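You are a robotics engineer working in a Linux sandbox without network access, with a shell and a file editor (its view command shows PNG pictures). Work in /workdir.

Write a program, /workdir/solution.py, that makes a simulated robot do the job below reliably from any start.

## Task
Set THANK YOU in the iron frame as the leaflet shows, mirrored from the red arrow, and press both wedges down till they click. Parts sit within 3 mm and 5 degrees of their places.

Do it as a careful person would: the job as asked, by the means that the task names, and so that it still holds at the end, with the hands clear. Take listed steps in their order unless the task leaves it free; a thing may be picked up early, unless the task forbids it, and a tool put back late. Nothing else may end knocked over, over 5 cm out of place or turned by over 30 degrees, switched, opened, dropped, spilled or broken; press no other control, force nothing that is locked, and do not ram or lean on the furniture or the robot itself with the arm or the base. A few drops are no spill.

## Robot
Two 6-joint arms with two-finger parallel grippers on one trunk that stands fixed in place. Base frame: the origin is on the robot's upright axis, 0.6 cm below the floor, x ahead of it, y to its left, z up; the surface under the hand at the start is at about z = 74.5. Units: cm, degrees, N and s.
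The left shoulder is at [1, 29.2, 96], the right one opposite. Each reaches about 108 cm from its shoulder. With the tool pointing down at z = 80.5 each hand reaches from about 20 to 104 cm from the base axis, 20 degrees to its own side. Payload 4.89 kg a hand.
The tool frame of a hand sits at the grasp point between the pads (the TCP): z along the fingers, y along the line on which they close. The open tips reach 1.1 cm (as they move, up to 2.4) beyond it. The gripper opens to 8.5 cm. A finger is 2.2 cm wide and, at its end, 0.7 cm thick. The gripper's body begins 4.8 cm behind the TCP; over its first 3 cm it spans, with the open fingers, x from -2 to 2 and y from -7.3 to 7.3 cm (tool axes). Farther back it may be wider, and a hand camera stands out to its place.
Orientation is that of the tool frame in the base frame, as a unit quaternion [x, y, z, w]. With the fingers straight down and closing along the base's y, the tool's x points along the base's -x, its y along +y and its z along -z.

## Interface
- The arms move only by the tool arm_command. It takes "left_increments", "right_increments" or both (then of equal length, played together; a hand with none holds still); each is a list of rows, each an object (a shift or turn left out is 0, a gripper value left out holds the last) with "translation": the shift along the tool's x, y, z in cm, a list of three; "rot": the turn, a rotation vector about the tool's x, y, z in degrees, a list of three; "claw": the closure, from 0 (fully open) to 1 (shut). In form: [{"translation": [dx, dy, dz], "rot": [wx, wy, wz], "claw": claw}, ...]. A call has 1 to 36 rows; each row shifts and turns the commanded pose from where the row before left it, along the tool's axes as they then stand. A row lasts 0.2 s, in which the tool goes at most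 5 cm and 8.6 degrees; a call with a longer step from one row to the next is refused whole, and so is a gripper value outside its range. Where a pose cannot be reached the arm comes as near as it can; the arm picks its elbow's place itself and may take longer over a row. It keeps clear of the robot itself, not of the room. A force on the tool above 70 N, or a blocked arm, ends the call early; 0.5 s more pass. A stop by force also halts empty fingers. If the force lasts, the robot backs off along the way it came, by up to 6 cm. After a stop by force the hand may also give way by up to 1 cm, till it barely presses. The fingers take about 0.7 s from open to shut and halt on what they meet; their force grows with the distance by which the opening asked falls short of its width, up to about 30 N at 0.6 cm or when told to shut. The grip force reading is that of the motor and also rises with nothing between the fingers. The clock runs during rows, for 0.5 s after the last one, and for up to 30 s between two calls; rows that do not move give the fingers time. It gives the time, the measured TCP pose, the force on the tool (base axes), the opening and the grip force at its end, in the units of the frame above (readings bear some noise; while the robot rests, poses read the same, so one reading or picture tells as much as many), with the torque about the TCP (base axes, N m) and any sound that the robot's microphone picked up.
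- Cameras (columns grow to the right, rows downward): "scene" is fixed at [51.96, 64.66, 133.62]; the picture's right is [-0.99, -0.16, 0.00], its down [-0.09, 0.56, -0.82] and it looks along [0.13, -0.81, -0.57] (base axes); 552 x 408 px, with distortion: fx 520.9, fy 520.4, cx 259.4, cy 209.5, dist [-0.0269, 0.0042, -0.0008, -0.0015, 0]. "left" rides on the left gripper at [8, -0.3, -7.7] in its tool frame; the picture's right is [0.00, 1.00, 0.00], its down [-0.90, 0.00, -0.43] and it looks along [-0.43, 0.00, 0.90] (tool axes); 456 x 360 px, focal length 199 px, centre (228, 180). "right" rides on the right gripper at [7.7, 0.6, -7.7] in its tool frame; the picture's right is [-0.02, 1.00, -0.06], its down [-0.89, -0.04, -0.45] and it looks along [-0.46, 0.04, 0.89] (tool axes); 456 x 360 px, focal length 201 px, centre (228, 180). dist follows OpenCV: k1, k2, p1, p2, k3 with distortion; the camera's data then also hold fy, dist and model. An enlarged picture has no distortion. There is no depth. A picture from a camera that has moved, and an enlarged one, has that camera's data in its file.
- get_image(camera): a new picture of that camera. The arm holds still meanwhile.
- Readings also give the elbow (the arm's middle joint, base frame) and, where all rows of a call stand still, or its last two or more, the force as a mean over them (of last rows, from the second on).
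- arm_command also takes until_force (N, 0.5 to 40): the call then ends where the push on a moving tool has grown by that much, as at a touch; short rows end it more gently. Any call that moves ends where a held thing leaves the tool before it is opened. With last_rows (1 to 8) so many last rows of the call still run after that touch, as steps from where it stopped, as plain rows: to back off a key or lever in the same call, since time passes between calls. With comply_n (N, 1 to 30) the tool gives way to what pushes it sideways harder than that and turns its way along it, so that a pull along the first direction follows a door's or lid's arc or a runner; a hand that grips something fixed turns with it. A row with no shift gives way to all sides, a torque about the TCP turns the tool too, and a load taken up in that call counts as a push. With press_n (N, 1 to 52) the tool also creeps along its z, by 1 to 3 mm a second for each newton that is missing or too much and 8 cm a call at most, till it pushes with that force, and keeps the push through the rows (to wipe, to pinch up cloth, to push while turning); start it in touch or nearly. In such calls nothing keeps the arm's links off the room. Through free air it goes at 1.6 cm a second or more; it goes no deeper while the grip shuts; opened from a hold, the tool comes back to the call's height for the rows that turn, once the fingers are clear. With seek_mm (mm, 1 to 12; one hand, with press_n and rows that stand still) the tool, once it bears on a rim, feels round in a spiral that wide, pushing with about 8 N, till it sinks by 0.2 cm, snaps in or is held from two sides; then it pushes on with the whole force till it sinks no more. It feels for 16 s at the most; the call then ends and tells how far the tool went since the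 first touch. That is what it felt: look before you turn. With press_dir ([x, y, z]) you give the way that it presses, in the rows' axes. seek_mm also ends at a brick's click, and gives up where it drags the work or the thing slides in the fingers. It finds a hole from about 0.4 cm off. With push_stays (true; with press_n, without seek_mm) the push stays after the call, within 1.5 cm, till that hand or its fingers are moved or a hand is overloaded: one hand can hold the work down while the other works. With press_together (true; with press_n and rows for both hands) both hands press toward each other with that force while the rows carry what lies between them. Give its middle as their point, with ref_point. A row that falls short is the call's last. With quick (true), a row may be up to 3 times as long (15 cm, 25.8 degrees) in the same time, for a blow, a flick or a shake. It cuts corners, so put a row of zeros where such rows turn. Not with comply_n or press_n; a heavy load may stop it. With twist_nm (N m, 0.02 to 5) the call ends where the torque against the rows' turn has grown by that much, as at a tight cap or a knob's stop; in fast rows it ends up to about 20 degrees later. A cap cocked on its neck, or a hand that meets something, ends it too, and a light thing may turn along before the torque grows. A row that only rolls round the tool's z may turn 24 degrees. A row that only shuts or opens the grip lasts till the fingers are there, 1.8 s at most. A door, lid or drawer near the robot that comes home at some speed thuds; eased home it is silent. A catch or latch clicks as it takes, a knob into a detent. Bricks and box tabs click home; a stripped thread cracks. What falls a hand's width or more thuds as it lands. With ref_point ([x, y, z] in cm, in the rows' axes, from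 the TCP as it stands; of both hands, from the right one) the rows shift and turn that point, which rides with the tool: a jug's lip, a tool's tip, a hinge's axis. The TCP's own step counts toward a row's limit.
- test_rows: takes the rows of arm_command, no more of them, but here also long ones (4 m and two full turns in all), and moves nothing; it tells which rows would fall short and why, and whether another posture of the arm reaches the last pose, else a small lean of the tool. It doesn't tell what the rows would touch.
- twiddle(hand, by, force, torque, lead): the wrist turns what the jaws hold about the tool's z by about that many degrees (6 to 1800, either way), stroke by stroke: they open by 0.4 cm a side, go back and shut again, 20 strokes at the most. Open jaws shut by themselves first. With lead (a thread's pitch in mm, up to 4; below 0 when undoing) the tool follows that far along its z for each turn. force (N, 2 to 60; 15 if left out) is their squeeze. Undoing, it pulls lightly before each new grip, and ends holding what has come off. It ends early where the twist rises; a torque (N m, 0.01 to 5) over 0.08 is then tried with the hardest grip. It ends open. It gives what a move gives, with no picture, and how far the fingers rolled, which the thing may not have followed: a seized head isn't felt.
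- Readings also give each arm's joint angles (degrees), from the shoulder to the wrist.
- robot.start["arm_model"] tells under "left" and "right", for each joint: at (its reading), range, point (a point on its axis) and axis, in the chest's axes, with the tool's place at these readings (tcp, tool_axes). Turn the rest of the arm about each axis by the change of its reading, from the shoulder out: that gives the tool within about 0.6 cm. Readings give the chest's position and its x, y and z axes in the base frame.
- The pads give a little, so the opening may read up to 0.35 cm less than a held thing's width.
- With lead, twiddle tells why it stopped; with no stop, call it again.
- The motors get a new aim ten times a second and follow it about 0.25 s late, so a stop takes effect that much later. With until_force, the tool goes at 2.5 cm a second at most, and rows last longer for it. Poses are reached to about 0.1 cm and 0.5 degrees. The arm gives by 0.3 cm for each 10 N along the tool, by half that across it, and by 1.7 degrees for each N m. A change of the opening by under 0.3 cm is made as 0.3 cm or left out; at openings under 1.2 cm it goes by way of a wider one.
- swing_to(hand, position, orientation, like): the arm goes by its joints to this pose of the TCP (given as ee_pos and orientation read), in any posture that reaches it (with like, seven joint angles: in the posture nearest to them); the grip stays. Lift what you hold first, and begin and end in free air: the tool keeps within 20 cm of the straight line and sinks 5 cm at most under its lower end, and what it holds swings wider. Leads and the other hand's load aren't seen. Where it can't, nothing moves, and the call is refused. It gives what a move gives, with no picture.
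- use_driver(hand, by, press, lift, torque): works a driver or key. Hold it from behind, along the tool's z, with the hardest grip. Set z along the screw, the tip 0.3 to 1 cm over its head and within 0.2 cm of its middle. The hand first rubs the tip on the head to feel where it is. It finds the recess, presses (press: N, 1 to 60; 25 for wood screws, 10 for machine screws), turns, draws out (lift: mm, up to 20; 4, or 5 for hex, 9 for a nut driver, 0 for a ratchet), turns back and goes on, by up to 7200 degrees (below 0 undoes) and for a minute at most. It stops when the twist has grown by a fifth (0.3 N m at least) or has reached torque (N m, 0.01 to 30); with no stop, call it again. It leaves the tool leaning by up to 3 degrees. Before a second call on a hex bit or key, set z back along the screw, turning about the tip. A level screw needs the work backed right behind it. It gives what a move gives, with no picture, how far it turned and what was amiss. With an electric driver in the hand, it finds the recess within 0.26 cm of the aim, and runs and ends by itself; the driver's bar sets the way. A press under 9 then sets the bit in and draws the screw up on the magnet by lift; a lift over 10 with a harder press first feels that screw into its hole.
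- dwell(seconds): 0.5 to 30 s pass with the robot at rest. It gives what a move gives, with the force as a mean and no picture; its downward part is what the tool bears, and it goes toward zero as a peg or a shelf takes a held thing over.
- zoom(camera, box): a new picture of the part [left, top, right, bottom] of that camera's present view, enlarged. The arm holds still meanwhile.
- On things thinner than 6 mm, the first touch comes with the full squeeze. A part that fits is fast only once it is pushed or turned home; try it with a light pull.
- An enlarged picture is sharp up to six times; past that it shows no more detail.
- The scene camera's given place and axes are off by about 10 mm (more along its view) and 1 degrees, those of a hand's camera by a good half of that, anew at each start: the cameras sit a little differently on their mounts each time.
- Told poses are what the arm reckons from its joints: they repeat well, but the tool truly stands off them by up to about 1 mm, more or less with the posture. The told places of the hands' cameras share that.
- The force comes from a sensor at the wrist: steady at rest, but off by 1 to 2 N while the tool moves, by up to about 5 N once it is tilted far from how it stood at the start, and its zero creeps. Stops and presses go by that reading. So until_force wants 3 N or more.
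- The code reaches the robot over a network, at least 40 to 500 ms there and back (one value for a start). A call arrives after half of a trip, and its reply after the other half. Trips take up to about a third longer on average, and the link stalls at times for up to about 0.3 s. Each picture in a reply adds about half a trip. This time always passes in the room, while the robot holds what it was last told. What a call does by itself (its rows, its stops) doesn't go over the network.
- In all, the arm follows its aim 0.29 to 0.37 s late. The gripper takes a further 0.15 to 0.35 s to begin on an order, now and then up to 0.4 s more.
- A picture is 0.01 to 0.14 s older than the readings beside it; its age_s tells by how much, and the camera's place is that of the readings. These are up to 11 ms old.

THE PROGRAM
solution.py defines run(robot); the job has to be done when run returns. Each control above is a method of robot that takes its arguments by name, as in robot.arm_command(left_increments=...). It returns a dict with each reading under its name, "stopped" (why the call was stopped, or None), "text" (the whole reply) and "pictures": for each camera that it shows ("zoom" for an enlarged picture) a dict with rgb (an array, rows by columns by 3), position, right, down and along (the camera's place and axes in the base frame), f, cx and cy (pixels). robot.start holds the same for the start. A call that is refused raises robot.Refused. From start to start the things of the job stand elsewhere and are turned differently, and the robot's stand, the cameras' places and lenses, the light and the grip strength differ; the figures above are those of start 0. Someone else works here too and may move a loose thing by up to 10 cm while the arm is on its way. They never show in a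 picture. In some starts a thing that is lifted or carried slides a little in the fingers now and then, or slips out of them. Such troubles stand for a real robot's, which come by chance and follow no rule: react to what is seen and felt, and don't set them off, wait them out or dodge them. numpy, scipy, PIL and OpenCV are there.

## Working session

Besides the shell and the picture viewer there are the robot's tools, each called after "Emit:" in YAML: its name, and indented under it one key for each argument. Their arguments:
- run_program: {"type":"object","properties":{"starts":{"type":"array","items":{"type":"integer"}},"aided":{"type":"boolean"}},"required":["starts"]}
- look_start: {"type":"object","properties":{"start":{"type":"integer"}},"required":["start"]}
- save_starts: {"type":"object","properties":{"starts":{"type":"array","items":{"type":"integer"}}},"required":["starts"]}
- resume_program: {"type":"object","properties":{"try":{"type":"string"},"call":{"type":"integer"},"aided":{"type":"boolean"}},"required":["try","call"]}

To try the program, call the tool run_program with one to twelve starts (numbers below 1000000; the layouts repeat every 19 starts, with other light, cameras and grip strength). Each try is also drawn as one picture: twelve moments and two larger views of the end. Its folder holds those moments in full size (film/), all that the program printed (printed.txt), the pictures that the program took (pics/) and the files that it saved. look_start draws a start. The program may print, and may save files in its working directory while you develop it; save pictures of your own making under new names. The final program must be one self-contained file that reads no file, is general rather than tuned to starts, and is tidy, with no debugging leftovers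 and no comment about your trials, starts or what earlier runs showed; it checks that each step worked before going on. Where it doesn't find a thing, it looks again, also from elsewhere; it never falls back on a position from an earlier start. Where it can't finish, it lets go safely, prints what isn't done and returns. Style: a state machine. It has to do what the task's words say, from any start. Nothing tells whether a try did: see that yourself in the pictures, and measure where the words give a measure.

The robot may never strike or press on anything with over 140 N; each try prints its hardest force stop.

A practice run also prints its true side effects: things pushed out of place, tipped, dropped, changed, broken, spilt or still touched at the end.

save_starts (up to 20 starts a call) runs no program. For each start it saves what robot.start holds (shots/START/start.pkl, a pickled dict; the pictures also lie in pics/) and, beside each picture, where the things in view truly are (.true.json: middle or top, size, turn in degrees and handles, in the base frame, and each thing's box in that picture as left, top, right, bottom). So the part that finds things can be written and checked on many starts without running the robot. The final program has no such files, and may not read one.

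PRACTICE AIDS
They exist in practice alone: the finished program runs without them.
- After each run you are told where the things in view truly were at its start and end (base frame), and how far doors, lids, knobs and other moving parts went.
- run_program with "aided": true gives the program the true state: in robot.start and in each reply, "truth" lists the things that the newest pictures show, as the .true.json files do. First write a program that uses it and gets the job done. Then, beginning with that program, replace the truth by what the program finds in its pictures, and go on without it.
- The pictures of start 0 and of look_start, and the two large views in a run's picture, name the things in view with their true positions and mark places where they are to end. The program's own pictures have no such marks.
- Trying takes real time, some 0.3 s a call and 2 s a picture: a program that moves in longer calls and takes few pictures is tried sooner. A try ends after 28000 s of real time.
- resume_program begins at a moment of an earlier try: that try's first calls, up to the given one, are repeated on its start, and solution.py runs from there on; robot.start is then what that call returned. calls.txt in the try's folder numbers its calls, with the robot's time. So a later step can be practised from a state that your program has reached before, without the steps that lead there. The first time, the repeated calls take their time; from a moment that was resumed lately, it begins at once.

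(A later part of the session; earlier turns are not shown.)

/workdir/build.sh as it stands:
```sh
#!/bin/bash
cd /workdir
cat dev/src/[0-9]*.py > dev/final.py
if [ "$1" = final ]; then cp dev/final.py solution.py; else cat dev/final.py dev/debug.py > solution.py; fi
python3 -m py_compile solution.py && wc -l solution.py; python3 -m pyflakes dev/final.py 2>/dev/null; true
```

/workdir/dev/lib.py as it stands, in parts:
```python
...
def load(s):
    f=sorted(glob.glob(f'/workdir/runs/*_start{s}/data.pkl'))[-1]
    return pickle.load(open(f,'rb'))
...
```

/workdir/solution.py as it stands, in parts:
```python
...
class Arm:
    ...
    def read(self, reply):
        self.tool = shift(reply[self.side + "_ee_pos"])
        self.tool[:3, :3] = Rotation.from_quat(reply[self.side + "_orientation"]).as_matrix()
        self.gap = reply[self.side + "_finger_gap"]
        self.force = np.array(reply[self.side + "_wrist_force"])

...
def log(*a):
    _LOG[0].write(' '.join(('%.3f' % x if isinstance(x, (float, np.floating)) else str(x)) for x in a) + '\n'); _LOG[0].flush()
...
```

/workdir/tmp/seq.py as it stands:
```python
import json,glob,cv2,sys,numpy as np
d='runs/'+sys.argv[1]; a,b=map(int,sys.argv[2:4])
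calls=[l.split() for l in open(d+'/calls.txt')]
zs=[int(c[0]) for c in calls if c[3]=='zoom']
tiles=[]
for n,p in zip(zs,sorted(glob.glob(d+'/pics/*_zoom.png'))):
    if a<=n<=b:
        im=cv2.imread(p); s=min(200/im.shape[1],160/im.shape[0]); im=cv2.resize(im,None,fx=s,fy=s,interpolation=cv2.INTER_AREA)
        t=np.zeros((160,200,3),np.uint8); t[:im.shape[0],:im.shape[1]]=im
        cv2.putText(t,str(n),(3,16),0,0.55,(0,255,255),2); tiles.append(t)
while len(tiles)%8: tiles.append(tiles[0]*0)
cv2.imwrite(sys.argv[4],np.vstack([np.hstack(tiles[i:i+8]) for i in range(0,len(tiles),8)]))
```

Emit:
run_program:
  starts: [58,59,60,61,62,63,64,65,66]

```text
start 58: the program ran to its end; ended at 816 s after 363 calls; force stops 0; side effects: none; picture: runs/035_start58/film.png
truly, at the start (base frame, cm): letter t block middle [72.7, -23.0, 75.8], turned -119.0 degrees; letter h block middle [60.8, 10.8, 75.8], turned 107.0 degrees; letter a block middle [92.3, -12.7, 75.8], turned 111.0 degrees; letter n block middle [88.5, 23.9, 75.5], turned -16.0 degrees; letter k block middle [64.9, -1.0, 75.8], turned 37.0 degrees; letter y block middle [87.1, -6.3, 75.8], turned 84.0 degrees; letter o block middle [62.0, 23.7, 75.8], turned 105.0 degrees; letter u block middle [73.8, -15.3, 75.8], turned 154.0 degrees; sprig block middle [58.5, 34.8, 75.8], turned -46.0 degrees; brass wedge middle [80.9, -22.7, 75.7], turned 139.0 degrees; brass wedge middle [89.1, -23.5, 75.7], turned -34.0 degrees; letter l block middle [80.0, 25.6, 75.8], turned -71.0 degrees; iron type frame middle [76.2, 7.8, 75.4], turned -76.0 degrees; green project board middle [75.7, 7.7, 74.2], turned -76.0 degrees; letter e block middle [80.1, -8.2, 75.7], turned -78.0 degrees
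truly, at the end (base frame, cm): letter t block middle [80.8, 1.3, 76.3], turned -77.0 degrees; letter h block middle [80.1, 4.0, 76.3], turned 104.0 degrees; letter a block middle [79.4, 7.1, 76.3], turned -76.0 degrees; letter n block middle [78.6, 10.3, 76.3], turned -76.0 degrees; letter k block middle [77.8, 13.4, 76.3], turned -76.0 degrees; letter y block middle [75.1, 0.1, 76.3], turned -77.0 degrees; letter o block middle [74.4, 3.2, 76.3], turned 104.0 degrees; letter u block middle [73.6, 6.4, 76.3], turned -76.0 degrees; sprig block middle [72.6, 10.6, 76.3], turned -76.0 degrees; brass wedge middle [77.3, 15.8, 76.2], turned -77.0 degrees; brass wedge middle [71.7, 14.4, 76.2], turned -76.0 degrees
THANK YOU is set, and both wedges have clicked.

start 59: the program ran to its end; ended at 1012 s after 433 calls; force stops 0; side effects: none; picture: runs/035_start59/film.png
truly, at the start (base frame, cm): letter t block middle [54.4, -5.3, 76.6], turned -65.0 degrees; letter h block middle [50.4, 5.5, 76.3], turned -75.0 degrees; letter a block middle [73.5, 23.8, 76.6], turned 44.0 degrees; letter n block middle [62.2, -24.0, 76.6], turned 111.0 degrees; letter k block middle [59.1, 28.7, 76.6], turned 15.0 degrees; letter y block middle [52.2, -19.8, 76.6], turned 43.0 degrees; letter o block middle [78.6, -18.8, 76.4], turned 144.0 degrees; letter u block middle [66.5, 32.8, 76.2], turned -92.0 degrees; sprig block middle [61.5, 17.1, 76.6], turned 96.0 degrees; brass wedge middle [80.0, -5.2, 76.3], turned 62.0 degrees; brass wedge middle [52.8, 2.1, 76.5], turned -10.0 degrees; letter e block middle [64.2, -17.8, 76.6], turned -98.0 degrees; iron type frame middle [65.7, -2.4, 76.2], turned -96.0 degrees; green project board middle [65.2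, -2.3, 75.0], turned -96.0 degrees; letter l block middle [74.8, 12.3, 76.5], turned -91.0 degrees; greeting leaflet middle [94.7, -2.7, 87.9], turned -95.0 degrees
truly, at the end (base frame, cm): letter t block middle [67.8, -9.8, 77.1], turned -96.0 degrees; letter h block middle [68.1, -7.2, 77.1], turned -96.0 degrees; letter a block middle [68.4, -4.1, 77.1], turned -96.0 degrees; letter n block middle [68.8, -0.9, 77.1], turned 84.0 degrees; letter k block middle [69.1, 2.2, 77.1], turned -96.0 degrees; letter y block middle [62.3, -9.1, 77.1], turned -96.0 degrees; letter o block middle [62.6, -6.1, 77.1], turned 84.0 degrees; letter u block middle [62.9, -2.9, 77.1], turned -96.0 degrees; sprig block middle [63.3, 1.3, 77.1], turned -96.0 degrees; brass wedge middle [63.8, 5.2, 77.0], turned 84.0 degrees; brass wedge middle [69.3, 4.6, 77.0], turned 85.0 degrees
Setback in bring: the wedge cannot be put in as it is held
Setback in set_down: the wedge met something or slipped on its way down
Setback in pick: the wedge does not lie as it did
THANK YOU is set, and both wedges have clicked.

start 60: the program ran to its end; ended at 831 s after 383 calls; force stops 0; side effects: none; picture: runs/035_start60/film.png
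truly, at the start (base frame, cm): letter t block middle [78.0, -9.7, 75.7], turned -47.0 degrees; letter h block middle [47.3, -2.2, 75.8], turned 59.0 degrees; letter a block middle [77.9, -21.1, 75.6], turned 52.0 degrees; letter n block middle [75.5, 24.6, 75.1], turned 98.0 degrees; letter k block middle [48.0, -17.0, 75.6], turned 53.0 degrees; letter y block middle [52.5, 29.8, 75.9], turned -31.0 degrees; letter o block middle [66.7, -23.6, 75.1], turned 74.0 degrees; letter u block middle [74.0, 34.7, 75.6], turned 38.0 degrees; sprig block middle [57.6, 41.1, 75.9], turned -138.0 degrees; brass wedge middle [75.7, 16.7, 75.5], turned 126.0 degrees; brass wedge middle [54.6, -19.8, 75.8], turned -154.0 degrees; iron type frame middle [61.0, 13.1, 75.6], turned -84.0 degrees; green project board middle [60.6, 13.1, 74.4], turned -84.0 degrees; letter l block middle [67.1, 29.3, 76.0], turned -79.0 degrees; letter e block middle [62.5, -2.4, 76.0], turned -86.0 degrees; greeting leaflet middle [90.3, 15.9, 87.3], turned -84.0 degrees
truly, at the end (base frame, cm): letter t block middle [64.3, 6.8, 76.4], turned -84.0 degrees; letter h block middle [64.1, 9.2, 76.4], turned 95.0 degrees; letter a block middle [63.8, 12.0, 76.4], turned -85.0 degrees; letter n block middle [63.5, 15.1, 76.4], turned 95.0 degrees; letter k block middle [63.3, 17.9, 76.4], turned -85.0 degrees; letter y block middle [59.1, 6.3, 76.4], turned -85.0 degrees; letter o block middle [58.8, 9.2, 76.4], turned -85.0 degrees; letter u block middle [58.6, 12.1, 76.4], turned -85.0 degrees; sprig block middle [58.3, 16.0, 76.4], turned -85.0 degrees; brass wedge middle [57.9, 19.6, 76.3], turned 95.0 degrees; brass wedge middle [63.1, 20.1, 76.3], turned 95.0 degrees; beech feed block middle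 [49.1, 90.4, 76.4], turned -81.0 degrees
THANK YOU is set, and both wedges have clicked.

start 61: the program ran to its end; ended at 913 s after 428 calls; force stops 0; side effects: none; picture: runs/035_start61/film.png
truly, at the start (base frame, cm): letter t block middle [61.3, -29.5, 75.6], turned 116.0 degrees; letter h block middle [76.4, 35.4, 75.6], turned 178.0 degrees; letter a block middle [75.5, -31.0, 75.6], turned 136.0 degrees; letter n block middle [54.7, 5.3, 75.6], turned -97.0 degrees; letter k block middle [80.9, -1.8, 75.3], turned -35.0 degrees; letter y block middle [81.9, 14.6, 75.2], turned -101.0 degrees; letter o block middle [61.1, -20.2, 75.6], turned 45.0 degrees; letter u block middle [50.2, 14.5, 74.8], turned 129.0 degrees; sprig block middle [58.9, 30.7, 75.6], turned 161.0 degrees; brass wedge middle [52.5, -2.9, 75.5], turned 1.0 degrees; brass wedge middle [80.9, -8.7, 74.6], turned -17.0 degrees; letter e block middle [65.3, -11.4, 75.6], turned -95.0 degrees; letter l block middle [74.7, 20.8, 75.6], turned -88.0 degrees; iron type frame middle [66.2, 4.9, 75.2], turned -93.0 degrees; green project board middle [65.8, 4.9, 74.1], turned -93.0 degrees
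truly, at the end (base frame, cm): letter t block middle [68.5, -2.0, 76.1], turned -94.0 degrees; letter h block middle [68.6, 0.6, 76.1], turned 86.0 degrees; letter a block middle [68.9, 3.5, 76.1], turned -93.0 degrees; letter n block middle [69.0, 6.5, 76.1], turned -93.0 degrees; letter k block middle [69.2, 9.4, 76.1], turned -93.0 degrees; letter y block middle [63.2, -1.6, 76.1], turned -93.0 degrees; letter o block middle [63.5, 1.4, 76.1], turned -93.0 degrees; letter u block middle [63.6, 4.4, 76.1], turned -93.0 degrees; sprig block middle [63.8, 8.4, 76.1], turned -93.0 degrees; brass wedge middle [69.3, 11.6, 76.0], turned -94.0 degrees; brass wedge middle [64.1, 12.0, 76.0], turned -94.0 degrees
Setback in pick: the K does not lie as it did
THANK YOU is set, and both wedges have clicked.

start 62: the program ran to its end; ended at 1037 s after 530 calls; force stops 0; side effects: none; picture: runs/035_start62/film.png
truly, at the start (base frame, cm): letter t block middle [35.7, -68.8, 75.0], turned -60.0 degrees; letter h block middle [39.3, -63.2, 75.0], turned 5.0 degrees; letter a block middle [52.0, -15.8, 75.0], turned 122.0 degrees; letter n block middle [51.3, -60.9, 75.0], turned -53.0 degrees; letter k block middle [72.8, -24.7, 75.0], turned 127.0 degrees; letter y block middle [33.4, -61.4, 75.0], turned 12.0 degrees; letter o block middle [55.6, -55.1, 75.0], turned 158.0 degrees; letter u block middle [58.3, -14.0, 75.0], turned 56.0 degrees; sprig block middle [72.4, -17.1, 75.0], turned 24.0 degrees; brass wedge middle [34.8, -35.6, 74.0], turned -45.0 degrees; brass wedge middle [34.7, -50.2, 74.9], turned 88.0 degrees; letter l block middle [65.9, -30.2, 75.0], turned -116.0 degrees; iron type frame middle [51.5, -39.8, 74.6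], turned -121.0 degrees; green project board middle [51.1, -39.5, 73.5], turned -121.0 degrees
truly, at the end (base frame, cm): letter t block middle [50.4, -47.0, 75.5], turned -121.0 degrees; letter h block middle [51.7, -44.8, 75.5], turned -121.0 degrees; letter a block middle [53.2, -42.3, 75.5], turned -121.0 degrees; letter n block middle [54.8, -39.6, 75.5], turned 59.0 degrees; letter k block middle [56.3, -37.0, 75.5], turned -121.0 degrees; letter y block middle [45.8, -44.1, 75.5], turned -121.0 degrees; letter o block middle [47.3, -41.6, 75.5], turned 59.0 degrees; letter u block middle [48.9, -39.0, 75.5], turned -121.0 degrees; sprig block middle [51.0, -35.5, 75.5], turned -121.0 degrees; brass wedge middle [34.8, -35.6, 74.0], turned -45.0 degrees; brass wedge middle [57.4, -35.0, 75.4], turned -122.0 degrees; letter e block middle [43.5, -53.2, 74.9], turned -123.0 degrees; iron type frame middle [51.5, -39.7, 74.6], turned -121.0 degrees; green project board middle [51.1, -39.5, 73.5], turned -121.0 degrees
Setback in pick: the fingers did not get hold of the A
Setback in pick: the right hand does not get to its pose
Setback in pick: the right hand does not get to its pose
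Setback in pick: the right hand does not get to its pose
Setback in pick: the right hand does not get to its pose
Setback in pick: the right hand does not get to its pose
Setback in pick: the right hand does not get to its pose
Setback in pick: the right hand does not get to its pose
Setback in pick: the right hand does not get to its pose
Setback in pick: the right hand does not get to its pose
Setback in pick: the right hand does not get to its pose
Setback in pick: the right hand does not get to its pose
Setback in pick: the right hand does not get to its pose
Not done: the wedge is not in its place

start 63: the program ran to its end; ended at 693 s after 379 calls; force stops 0; side effects: none; picture: runs/035_start63/film.png
truly, at the start (base frame, cm): letter t block middle [83.6, -26.4, 74.7], turned 38.0 degrees; letter h block middle [50.4, 35.5, 75.3], turned -115.0 degrees; letter a block middle [62.5, 36.3, 75.4], turned 73.0 degrees; letter n block middle [52.8, 22.1, 75.2], turned 61.0 degrees; letter k block middle [58.5, 14.3, 75.4], turned -10.0 degrees; letter y block middle [55.2, 26.5, 75.4], turned -126.0 degrees; letter o block middle [61.4, -1.0, 75.4], turned 107.0 degrees; letter u block middle [81.0, 22.2, 75.4], turned -39.0 degrees; sprig block middle [60.1, 7.2, 75.4], turned 139.0 degrees; brass wedge middle [68.5, -14.3, 75.3], turned 26.0 degrees; brass wedge middle [86.1, -2.8, 75.3], turned -153.0 degrees; letter l block middle [76.4, 25.7, 75.5], turned -73.0 degrees; iron type frame middle [72.0, 9.0, 75.1], turned -78.0 degrees; green project board middle [71.6, 8.9, 73.9], turned -78.0 degrees; letter e block middle [75.3, -6.0, 75.4], turned -80.0 degrees
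truly, at the end (base frame, cm): letter t block middle [76.4, 2.6, 76.0], turned -78.0 degrees; letter h block middle [75.8, 5.2, 76.0], turned -78.0 degrees; letter a block middle [75.1, 8.2, 76.0], turned -78.0 degrees; letter n block middle [74.4, 11.5, 76.0], turned -78.0 degrees; letter k block middle [73.7, 14.5, 76.0], turned -78.0 degrees; letter y block middle [70.8, 1.5, 76.0], turned -78.0 degrees; letter o block middle [70.2, 4.5, 76.0], turned -78.0 degrees; letter u block middle [69.4, 7.8, 76.0], turned -78.0 degrees; sprig block middle [68.6, 11.9, 76.0], turned -78.0 degrees; brass wedge middle [73.3, 16.8, 75.8], turned -78.0 degrees; brass wedge middle [67.8, 15.7, 75.8], turned 102.0 degrees; beech feed block middle [51.9, 77.8, 75.9], turned -69.0 degrees
Setback in pick: the T does not lie as it did
THANK YOU is set, and both wedges have clicked.

start 64: the program ran to its end; ended at 821 s after 365 calls; force stops 0; side effects: none; picture: runs/035_start64/film.png
truly, at the start (base frame, cm): letter t block middle [73.9, -33.2, 75.1], turned 73.0 degrees; letter h block middle [79.4, 3.8, 75.9], turned 12.0 degrees; letter a block middle [80.2, 33.9, 75.9], turned -17.0 degrees; letter n block middle [53.1, 15.9, 75.6], turned -166.0 degrees; letter k block middle [85.1, -19.3, 75.5], turned 165.0 degrees; letter y block middle [72.2, 29.2, 75.9], turned 130.0 degrees; letter o block middle [60.5, -26.3, 75.9], turned 2.0 degrees; letter u block middle [77.3, 39.0, 75.5], turned -72.0 degrees; sprig block middle [65.1, 28.4, 75.9], turned -175.0 degrees; brass wedge middle [80.8, -3.6, 75.7], turned 141.0 degrees; brass wedge middle [74.4, -26.6, 75.7], turned 172.0 degrees; letter l block middle [77.0, 19.3, 75.8],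 turned -85.0 degrees; letter e block middle [69.5, -11.4, 75.8], turned -92.0 degrees; iron type frame middle [69.4, 3.9, 75.5], turned -90.0 degrees; green project board middle [68.9, 3.9, 74.2], turned -90.0 degrees
truly, at the end (base frame, cm): letter t block middle [72.4, -3.6, 76.4], turned -90.0 degrees; letter h block middle [72.4, -0.8, 76.4], turned -90.0 degrees; letter a block middle [72.5, 2.4, 76.4], turned -90.0 degrees; letter n block middle [72.4, 5.8, 76.4], turned 91.0 degrees; letter k block middle [72.4, 9.1, 76.4], turned -90.0 degrees; letter y block middle [66.6, -3.5, 76.4], turned -90.0 degrees; letter o block middle [66.6, -0.3, 76.4], turned -90.0 degrees; letter u block middle [66.6, 3.0, 76.4], turned -90.0 degrees; sprig block middle [66.5, 7.6, 76.4], turned -90.0 degrees; brass wedge middle [66.6, 11.5, 76.3], turned 91.0 degrees; brass wedge middle [72.4, 11.5, 76.3], turned 90.0 degrees
THANK YOU is set, and both wedges have clicked.

start 65: the program ran to its end; ended at 830 s after 374 calls; force stops 0; side effects: none; picture: runs/035_start65/film.png
truly, at the start (base frame, cm): letter t block middle [77.9, 29.6, 75.9], turned 77.0 degrees; letter h block middle [62.7, 1.4, 75.9], turned 98.0 degrees; letter a block middle [56.4, -12.0, 75.9], turned -175.0 degrees; letter n block middle [53.0, -21.2, 75.9], turned -174.0 degrees; letter k block middle [72.8, -26.6, 75.9], turned 153.0 degrees; letter y block middle [62.8, -26.4, 75.9], turned -116.0 degrees; letter o block middle [73.1, 23.6, 75.9], turned -147.0 degrees; letter u block middle [90.9, 5.4, 75.8], turned 36.0 degrees; sprig block middle [72.3, 32.0, 75.9], turned 101.0 degrees; brass wedge middle [82.1, -16.0, 75.8], turned -7.0 degrees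; brass wedge middle [77.3, -37.8, 75.5], turned 24.0 degrees; letter e block middle [70.1, -16.0, 75.9], turned -106.0 degrees; letter l block middle [85.3, 11.8, 76.0], turned -99.0 degrees; iron type frame middle [73.9, -1.1, 75.6], turned -104.0 degrees; green project board middle [73.4, -1.0, 74.4], turned -104.0 degrees
truly, at the end (base frame, cm): letter t block middle [74.8, -8.6, 76.4], turned -104.0 degrees; letter h block middle [75.5, -6.1, 76.4], turned -104.0 degrees; letter a block middle [76.3, -3.1, 76.4], turned -104.0 degrees; letter n block middle [77.1, 0.0, 76.4], turned 76.0 degrees; letter k block middle [77.8, 2.9, 76.4], turned -104.0 degrees; letter y block middle [69.5, -7.1, 76.4], turned -105.0 degrees; letter o block middle [70.2, -4.2, 76.4], turned 76.0 degrees; letter u block middle [71.1, -1.1, 76.4], turned -104.0 degrees; sprig block middle [72.1, 3.0, 76.4], turned -104.0 degrees; brass wedge middle [78.4, 5.2, 76.3], turned -105.0 degrees; brass wedge middle [73.1, 6.6, 76.3], turned 77.0 degrees
THANK YOU is set, and both wedges have clicked.

start 66: the program ran to its end; ended at 908 s after 391 calls; force stops 0; side effects: none; picture: runs/035_start66/film.png
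truly, at the start (base frame, cm): letter t block middle [54.4, -12.2, 76.0], turned 178.0 degrees; letter h block middle [51.0, -18.8, 76.0], turned 146.0 degrees; letter a block middle [53.2, 36.3, 76.0], turned 38.0 degrees; letter n block middle [45.6, 11.0, 75.6], turned 160.0 degrees; letter k block middle [72.4, 17.0, 76.0], turned 168.0 degrees; letter y block middle [45.3, 31.1, 75.6], turned -168.0 degrees; letter o block middle [69.7, -19.0, 76.0], turned -27.0 degrees; letter u block middle [76.2, -10.3, 76.0], turned -86.0 degrees; sprig block middle [56.3, 46.3, 75.7], turned -16.0 degrees; brass wedge middle [63.9, -12.0, 75.9], turned -129.0 degrees; brass wedge middle [76.7, -17.2, 75.9], turned 63.0 degrees; letter e block middle [63.0, -5.7, 76.0], turned -90.0 degrees; letter l block middle [69.3, 26.4, 76.0], turned -83.0 degrees; iron type frame middle [62.4, 10.2, 75.6], turned -88.0 degrees; green project board middle [61.9, 10.2, 74.5], turned -88.0 degrees
truly, at the end (base frame, cm): letter t block middle [65.3, 3.6, 76.4], turned -88.0 degrees; letter h block middle [65.2, 6.1, 76.4], turned 92.0 degrees; letter a block middle [65.1, 9.0, 76.4], turned -88.0 degrees; letter n block middle [64.9, 12.1, 76.4], turned 92.0 degrees; letter k block middle [64.8, 14.9, 76.4], turned -88.0 degrees; letter y block middle [60.0, 3.5, 76.4], turned -88.0 degrees; letter o block middle [59.9, 6.4, 76.4], turned -87.0 degrees; letter u block middle [59.8, 9.4, 76.4], turned -87.0 degrees; sprig block middle [59.6, 13.4, 76.4], turned -88.0 degrees; brass wedge middle [64.7, 17.2, 76.3], turned -89.0 degrees; brass wedge middle [59.5, 17.0, 76.3], turned -88.0 degrees; beech feed block middle [54.6, 88.0, 76.5], turned -85.0 degrees
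Setback in pick: the O does not lie as it did
Setback in bring: stopped in row 10 (right hand): the held thing left the tool; the commanded pose is now the measured one
THANK YOU is set, and both wedges have clicked.
```

```bash
cd /workdir; sed -n 335,420p runs/035_start62/calls.txt | awk '{printf "%s:%s:%s  ", $1,$2,substr($4,1,1)} END{print ""}'; python3 tmp/seq.py 035_start62 335 400 tmp/o.png; grep -n "^\[pick.*wedge" runs/034_start43/log.txt | cut -c1-200; sed -i 's/FAULTS = 3/FAULTS = 0/' dev/debug.py; ./build.sh
```

```text
335:612.7:a  336:614.0:a  337:615.9:a  338:616.0:z  339:617.1:a  340:617.2:z  341:619.0:a  342:621.6:a  343:623.5:a  344:625.4:a  345:627.5:a  346:630.2:a  347:635.3:a  348:636.2:a  349:637.1:a  350:638.0:a  351:639.8:a  352:641.4:a  353:648.5:a  354:648.6:z  355:651.7:a  356:651.8:z  357:655.0:a  358:655.0:z  359:658.3:a  360:658.4:z  361:662.1:a  362:662.1:z  363:666.0:a  364:666.1:z  365:673.3:a  366:674.2:a  367:675.1:a  368:680.6:a  369:680.6:z  370:683.8:a  371:683.8:z  372:687.0:a  373:687.0:z  374:690.4:a  375:690.5:z  376:694.1:a  377:694.1:z  378:698.1:a  379:698.1:z  380:706.1:a  381:707.0:a  382:707.9:a  383:713.8:a  384:713.8:z  385:717.0:a  386:717.0:z  387:720.2:a  388:720.2:z  389:723.6:a  390:723.6:z  391:727.3:a  392:727.4:z  393:731.3:a  394:731.3:z  395:739.9:a  396:740.8:a  397:741.7:a  398:747.6:a  399:747.7:z  400:750.8:a  401:750.9:z  402:754.0:a  403:754.1:z  404:757.4:a  405:757.5:z  406:761.1:a  407:761.2:z  408:765.1:a  409:765.2:z  410:773.3:a  411:774.2:a  412:775.1:a  413:781.0:a  414:781.1:z  415:784.3:a  416:784.3:z  417:787.5:a  418:787.5:z  419:790.9:a  420:790.9:z  
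271:[pick] #384 t=845 pic=132 cpu=51 wedge right 2.701 slot [ 34.74 -50.21  74.78] [0.55 0.   2.19] [0. 0. 0.]
292:[pick] #409 t=902 pic=138 cpu=55 wedge right 19.996 STOP [ 35.01 -35.71  73.98] [2.19 0.   0.55] [ 0. 90.  0.]
305:[pick] #422 t=934 pic=140 cpu=56 wedge right 15.323 STOP [ 55.29 -24.52  74.74] [2.16 0.   1.24] [ 0. 60.  0.]
332:[pick] #435 t=964 pic=142 cpu=57 wedge right 3.025 slot [ 56.15 -25.04  74.84] [0.55 0.   2.19] [0. 0. 0.]
339:[pick] #450 t=996 pic=149 cpu=59 wedge right 3.017 slot [ 55.45 -24.52  74.83] [-0.55  0.    2.19] [0. 0. 0.]
356:[pick] #474 t=1050 pic=155 cpu=60 wedge right 3.022 slot [ 56.15 -25.04  74.84] [-0.55  0.    2.19] [0. 0. 0.]
1902 solution.py
```

View /workdir/tmp/o.png

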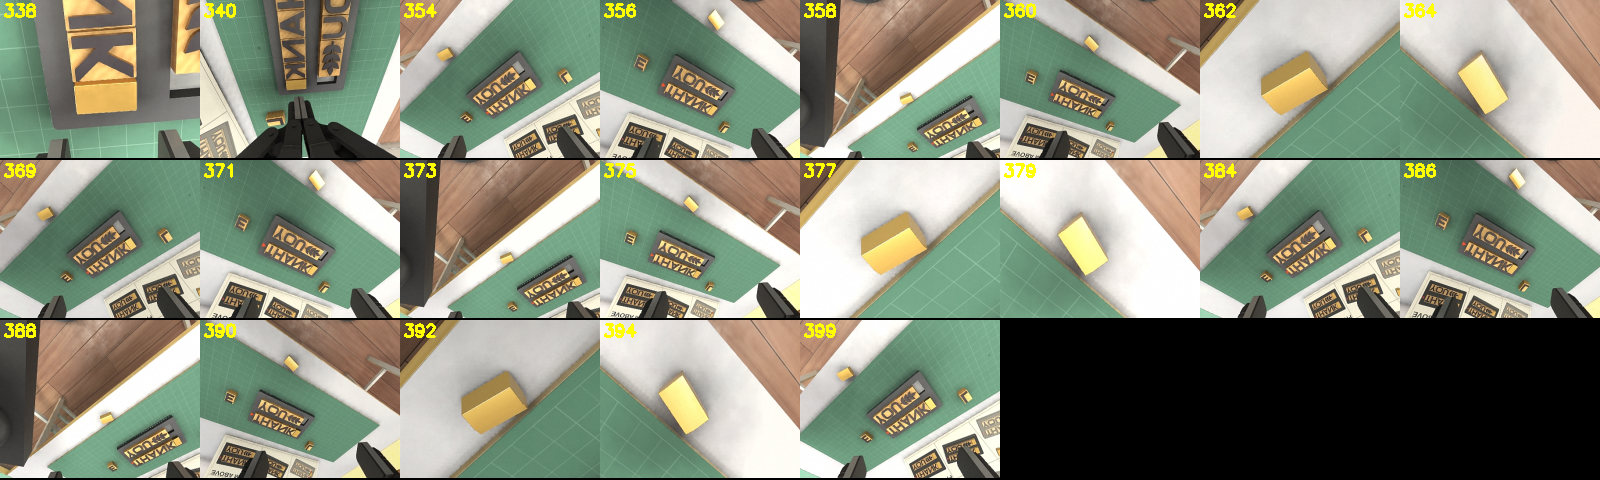

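Emit:
run_program:
  starts: [62,59]

```text
start 62: the program ran to its end; ended at 987 s after 513 calls; force stops 0; side effects: none; picture: runs/036_start62/film.png
truly, at the start (base frame, cm): letter t block middle [35.7, -68.8, 75.0], turned -60.0 degrees; letter h block middle [39.3, -63.2, 75.0], turned 5.0 degrees; letter a block middle [52.0, -15.8, 75.0], turned 122.0 degrees; letter n block middle [51.3, -60.9, 75.0], turned -53.0 degrees; letter k block middle [72.8, -24.7, 75.0], turned 127.0 degrees; letter y block middle [33.4, -61.4, 75.0], turned 12.0 degrees; letter o block middle [55.6, -55.1, 75.0], turned 158.0 degrees; letter u block middle [58.3, -14.0, 75.0], turned 56.0 degrees; sprig block middle [72.4, -17.1, 75.0], turned 24.0 degrees; brass wedge middle [34.8, -35.6, 74.0], turned -45.0 degrees; brass wedge middle [34.7, -50.2, 74.9], turned 88.0 degrees; letter l block middle [65.9, -30.2, 75.0], turned -116.0 degrees; iron type frame middle [51.5, -39.8, 74.6], turned -121.0 degrees; green project board middle [51.1, -39.5, 73.5], turned -121.0 degrees
truly, at the end (base frame, cm): letter t block middle [50.4, -47.0, 75.5], turned -121.0 degrees; letter h block middle [51.7, -44.7, 75.5], turned -121.0 degrees; letter a block middle [53.1, -42.2, 75.5], turned -121.0 degrees; letter n block middle [54.8, -39.5, 75.5], turned 59.0 degrees; letter k block middle [56.2, -37.0, 75.5], turned -121.0 degrees; letter y block middle [45.8, -44.1, 75.5], turned -121.0 degrees; letter o block middle [47.3, -41.6, 75.5], turned 59.0 degrees; letter u block middle [48.9, -39.0, 75.5], turned -121.0 degrees; sprig block middle [51.0, -35.4, 75.5], turned -121.0 degrees; brass wedge middle [34.8, -35.6, 74.0], turned -45.0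 degrees; brass wedge middle [57.4, -35.0, 75.4], turned -122.0 degrees; letter e block middle [43.5, -53.2, 74.9], turned -123.0 degrees; iron type frame middle [51.5, -39.7, 74.6], turned -121.0 degrees; green project board middle [51.1, -39.5, 73.5], turned -121.0 degrees
Setback in pick: the Y does not lie as it did
Setback in bring: stopped in row 10 (right hand): the held thing left the tool; the commanded pose is now the measured one
Setback in pick: the right hand does not get to its pose
Setback in recover: the right hand does not get to its pose
Setback in pick: the right hand does not get to its pose
Setback in pick: the right hand does not get to its pose
Setback in pick: the right hand does not get to its pose
Setback in pick: the right hand does not get to its pose
Setback in pick: the right hand does not get to its pose
Setback in pick: the right hand does not get to its pose
Setback in pick: the right hand does not get to its pose
Setback in pick: the right hand does not get to its pose
Setback in pick: the right hand does not get to its pose
Not done: the wedge is not in its place

start 59: the program ran to its end; ended at 925 s after 398 calls; force stops 0; side effects: none; picture: runs/036_start59/film.png
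truly, at the start (base frame, cm): letter t block middle [54.4, -5.3, 76.6], turned -65.0 degrees; letter h block middle [50.4, 5.5, 76.3], turned -75.0 degrees; letter a block middle [73.5, 23.8, 76.6], turned 44.0 degrees; letter n block middle [62.2, -24.0, 76.6], turned 111.0 degrees; letter k block middle [59.1, 28.7, 76.6], turned 15.0 degrees; letter y block middle [52.2, -19.8, 76.6], turned 43.0 degrees; letter o block middle [78.6, -18.8, 76.4], turned 144.0 degrees; letter u block middle [66.5, 32.8, 76.2], turned -92.0 degrees; sprig block middle [61.5, 17.1, 76.6], turned 96.0 degrees; brass wedge middle [80.0, -5.2, 76.3], turned 62.0 degrees; brass wedge middle [52.8, 2.1, 76.5], turned -10.0 degrees; letter e block middle [64.2, -17.8, 76.6], turned -98.0 degrees; iron type frame middle [65.7, -2.4, 76.2], turned -96.0 degrees; green project board middle [65.2, -2.3, 75.0], turned -96.0 degrees; letter l block middle [74.8, 12.3, 76.5], turned -91.0 degrees; greeting leaflet middle [94.7, -2.7, 87.9], turned -95.0 degrees
truly, at the end (base frame, cm): letter t block middle [67.8, -9.7, 77.1], turned -96.0 degrees; letter h block middle [68.1, -7.1, 77.1], turned -96.0 degrees; letter a block middle [68.4, -4.0, 77.1], turned -96.0 degrees; letter n block middle [68.8, -0.7, 77.1], turned 84.0 degrees; letter k block middle [69.1, 2.3, 77.1], turned -95.0 degrees; letter y block middle [62.3, -9.1, 77.1], turned -96.0 degrees; letter o block middle [62.6, -6.0, 77.1], turned 85.0 degrees; letter u block middle [63.0, -2.8, 77.1], turned -96.0 degrees; sprig block middle [63.3, 1.4, 77.1], turned -96.0 degrees; brass wedge middle [63.7, 5.2, 77.0], turned 84.0 degrees; brass wedge middle [69.3, 4.7, 77.0], turned -95.0 degrees
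Setback in pick: the T does not lie as it did
THANK YOU is set, and both wedges have clicked.
```

```bash
cd /workdir; cp dev/versions/v035.py solution.py
```

```text
(no output)
```

```bash
cd /workdir; cmp solution.py dev/versions/v035.py && echo final-in-place; grep -n "^\[pick.*wedge\|PRINT\|^      #" runs/036_start62/log.txt | cut -c1-170 | tail -40; python3 - <<'E'
import pickle,re
st,calls=pickle.load(open('/workdir/runs/036_start62/record.pkl','rb'))
print(st['arm_model']['right'])
ns=[int(m) for m in re.findall(r'\[pick\] #(\d+).*wedge',open('/workdir/runs/036_start62/log.txt').read())][1:6]
for n in ns:
    for i in range(n-1,n+5):
        m,k,r=calls[i]
        if m=='arm_command' and 'right_increments' in k: print(i+1,len(k['right_increments']),r['right_ee_pos'],r['right_joint angles'],r['stopped'])
    print()
print(calls[ns[0]][2]['text']); print(calls[ns[0]+1][2]['text']); print(calls[ns[0]+2][1])
E
```

```text
final-in-place
108:PRINT Setback in pick: the Y does not lie as it did
152:      #267 {'stopped': 'stopped in row 10 (right hand): the held thing left the tool; the commanded pose is now the measu
153:PRINT Setback in bring: stopped in row 10 (right hand): the held thing left the tool; the commanded pose is now the measured one
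221:[pick] #331 t=599 pic=113 cpu=41 wedge right 2.694 slot [ 34.76 -50.19  74.78] [0.55 0.   2.19] [0. 0. 0.]
241:      #356 {'heard': 'snap'}
242:[pick] #357 t=644 pic=119 cpu=42 wedge right 17.480 STOP [ 34.87 -35.63  73.95] [ 1.85 -0.    2.1 ] [ -46.59   -0.   -173.87]
243:PRINT Setback in pick: the right hand does not get to its pose
245:PRINT Setback in recover: the right hand does not get to its pose
250:[pick] #377 t=682 pic=125 cpu=46 wedge right 21.488 STOP [ 34.87 -35.63  73.97] [ 1.85 -0.    2.1 ] [ -46.59   -0.   -173.87]
251:PRINT Setback in pick: the right hand does not get to its pose
256:[pick] #392 t=715 pic=131 cpu=49 wedge right 25.480 STOP [ 34.84 -35.63  73.97] [ 1.85 -0.    2.1 ] [ -46.59   -0.   -173.87]
257:PRINT Setback in pick: the right hand does not get to its pose
262:[pick] #407 t=749 pic=137 cpu=53 wedge right 29.491 STOP [ 34.87 -35.63  73.91] [ 1.85 -0.    2.1 ] [ -46.59   -0.   -173.87]
263:PRINT Setback in pick: the right hand does not get to its pose
268:[pick] #422 t=782 pic=143 cpu=56 wedge right 33.516 STOP [ 34.87 -35.63  73.92] [ 1.85 -0.    2.1 ] [ -46.59   -0.   -173.87]
269:PRINT Setback in pick: the right hand does not get to its pose
274:[pick] #437 t=816 pic=149 cpu=59 wedge right 37.484 STOP [ 34.88 -35.65  73.91] [ 1.85 -0.    2.1 ] [ -46.59   -0.   -173.87]
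275:PRINT Setback in pick: the right hand does not get to its pose
280:[pick] #452 t=848 pic=155 cpu=63 wedge right 41.492 STOP [ 34.86 -35.65  73.97] [ 1.85 -0.    2.1 ] [ -46.59   -0.   -173.87]
281:PRINT Setback in pick: the right hand does not get to its pose
286:[pick] #467 t=882 pic=161 cpu=67 wedge right 45.484 STOP [ 34.86 -35.61  73.97] [ 1.85 -0.    2.1 ] [ -46.59   -0.   -173.87]
287:PRINT Setback in pick: the right hand does not get to its pose
292:[pick] #482 t=915 pic=167 cpu=70 wedge right 49.497 STOP [ 34.86 -35.65  73.92] [ 1.85 -0.    2.1 ] [ -46.59   -0.   -173.87]
293:PRINT Setback in pick: the right hand does not get to its pose
298:[pick] #497 t=949 pic=173 cpu=73 wedge right 53.503 STOP [ 34.88 -35.65  73.89] [ 1.85 -0.    2.1 ] [ -46.59   -0.   -173.87]
299:PRINT Setback in pick: the right hand does not get to its pose
305:PRINT Not done: the wedge is not in its place
{'at': [-88.47, 2.49, 0.0, 97.91, 100.45, 89.99, -88.48], 'range': [[-170.0, 170.0], [-95.0, 112.0], [0.0, 0.0], [2.0, 164.0], [-66.0, 273.0], [-170.0, 170.0], [-175.0, 175.0]], 'point': [[6.0, -42.0, 0.0], [19.8, -41.63, 0.0], [19.8, -41.63, 0.0], [6.75, -43.83, 42.46], [7.78, -82.37, 35.38], [20.47, -82.03, 35.38], [20.74, -92.03, 25.39]], 'axis': [[0.0, 0.0, 1.0], [0.9996, 0.0267, 0.0], [0.0, 0.0, 0.0], [0.9996, 0.0267, 0.0], [-0.9996, -0.0267, 0.0], [-0.0267, 0.9996, -0.0008], [0.0002, -0.0008, -1.0]], 'slides': [False, False, False, False, False, False, False], 'tcp': [20.75, -92.04, 11.19], 'tool_axes': [[-1.0, -0.0002, -0.0002], [-0.0002, 1.0, -0.0008], [0.0002, -0.0008, -1.0]]}
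357 10 [57.74, -34.7, 83.72] [-6.8, 18.5, 0.0, 118.0, 136.5, 90.0, -66.4] None
358 19 [32.99, -31.76, 78.49] [33.0, 46.0, 0.0, 157.7, 219.0, 143.8, -102.7] None
359 4 [33.0, -31.77, 78.48] [32.9, 45.9, 0.0, 157.7, 218.9, 143.7, -102.7] None
360 4 [33.0, -31.77, 78.48] [32.9, 45.9, 0.0, 157.7, 218.9, 143.7, -102.7] None
361 1 [33.0, -31.77, 78.48] [32.9, 45.9, 0.0, 157.7, 218.9, 143.7, -102.7] None
362 5 [31.8, -30.61, 79.65] [36.8, 38.5, 0.0, 158.2, 206.8, 144.6, -96.4] None

378 31 [36.27, -31.27, 84.37] [20.9, 14.0, 0.0, 159.0, 196.6, 125.9, -79.8] None
379 10 [36.27, -31.27, 84.38] [20.9, 14.0, 0.0, 159.0, 196.6, 125.9, -79.7] None
380 10 [36.27, -31.27, 84.38] [20.9, 14.0, 0.0, 159.0, 196.6, 125.9, -79.7] None
381 26 [48.3, -32.4, 100.55] [-1.2, -8.0, 0.0, 119.2, 114.7, 96.8, 64.4] None

393 31 [36.25, -31.24, 84.41] [21.1, 14.2, 0.0, 159.0, 196.9, 126.1, -79.6] None
394 10 [36.26, -31.24, 84.41] [21.1, 14.1, 0.0, 159.0, 196.9, 126.1, -79.6] None
395 10 [36.26, -31.24, 84.41] [21.1, 14.1, 0.0, 159.0, 196.9, 126.1, -79.6] None
396 26 [48.23, -32.37, 100.52] [-1.0, -8.0, 0.0, 119.2, 114.7, 97.1, 64.6] None

408 31 [36.25, -31.28, 84.47] [21.0, 13.7, 0.0, 158.9, 196.2, 126.0, -79.1] None
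409 10 [36.26, -31.28, 84.47] [21.0, 13.7, 0.0, 158.9, 196.2, 126.0, -79.1] None
410 10 [36.26, -31.28, 84.47] [21.0, 13.7, 0.0, 158.9, 196.2, 126.0, -79.1] None
411 26 [48.28, -32.26, 100.43] [-0.9, -7.9, 0.0, 119.3, 114.8, 97.1, 64.3] None

423 31 [36.32, -31.28, 84.43] [20.6, 13.6, 0.0, 159.0, 196.4, 125.4, -79.3] None
424 10 [36.33, -31.27, 84.43] [20.6, 13.6, 0.0, 159.0, 196.4, 125.4, -79.2] None
425 10 [36.33, -31.28, 84.43] [20.6, 13.5, 0.0, 159.0, 196.4, 125.4, -79.2] None
426 26 [48.32, -32.36, 100.55] [-1.1, -8.0, 0.0, 119.2, 114.7, 97.0, 64.3] None

t: 649.5
left_ee_pos: [38.77, 61.0, 107.99]
left_orientation: [-0.428, 0.904, -0.001, 0.0]
left_wrist_force: [0.0, 0.5, 0.6]
left_ft_torque: [-0.07, -0.02, 0.03]
left_finger_gap: 8.5
left_grip_force: 0.0
left_joint angles: [-50.9, -18.6, 0.0, 114.6, 95.9, 89.9, -0.2]
left_elbow: [-2.0, 30.99, 136.3]
right_ee_pos: [32.99, -31.76, 78.49]
right_orientation: [0.796, -0.389, 0.435, 0.159]
right_wrist_force: [1.9, 0.3, -0.6]
right_ft_torque: [0.02, 0.19, -0.18]
right_finger_gap: 4.25
right_grip_force: 0.1
right_joint angles: [33.0, 46.0, 0.0, 157.7, 219.0, 143.8, -102.7]
right_elbow: [31.18, -24.81, 125.51]
right hand out of reach, approached as far as the arm can: row 17 (row 17: the arm would meet the robot's body; short by 1.4 cm and 5.0 degrees)
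right joints allow a turn about the tool's z of: [270.0, -70.0]
chest position: [-0.02, -0.01, 96.0]
chest axes: [[1.0, 0.0, 0.0], [0.0, 1.0, 0.0], [0.0, 0.0, 1.0]]
t: 650.4
left_ee_pos: [38.78, 61.0, 107.98]
left_orientation: [-0.428, 0.904, -0.001, 0.0]
left_wrist_force: [-0.4, 0.7, 0.5]
left_ft_torque: [-0.1, -0.09, 0.02]
left_finger_gap: 8.5
left_grip_force: 0.1
left_joint angles: [-50.9, -18.6, 0.0, 114.6, 95.9, 89.9, -0.2]
left_elbow: [-2.0, 30.99, 136.3]
right_ee_pos: [33.0, -31.77, 78.48]
right_orientation: [0.796, -0.389, 0.435, 0.159]
right_wrist_force: [2.2, 0.3, -0.9]
right_ft_torque: [-0.01, 0.2, -0.22]
right_finger_gap: 4.25
right_grip_force: 0.0
right_joint angles: [32.9, 45.9, 0.0, 157.7, 218.9, 143.7, -102.7]
right_elbow: [31.21, -24.79, 125.61]
right hand out of reach, approached as far as the arm can: row 1 (row 1: the arm would meet the robot's body; short by 0.6 cm and 2.0 degrees)
right joints allow a turn about the tool's z of: [270.0, -70.0]
chest position: [-0.02, -0.01, 96.0]
chest axes: [[1.0, 0.0, 0.0], [0.0, 1.0, 0.0], [0.0, 0.0, 1.0]]
{'right_increments': [{'translation': [-0.3271, 0.3671, -0.3304], 'rot': [0.0958, 1.1969, -1.4833], 'claw': 0.49705016531558266}, {'translation': [-0.6589, 0.7161, -0.6758], 'rot': [0.099, 2.3996, -2.9662]}, {'translation': [-0.3331, 0.3403, -0.3524], 'rot': [0.0032, 1.2007, -1.4832]}, {'translation': [0.0, -0.0, -0.0], 'rot': [-0.0, -0.0, 0.0]}]}
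```

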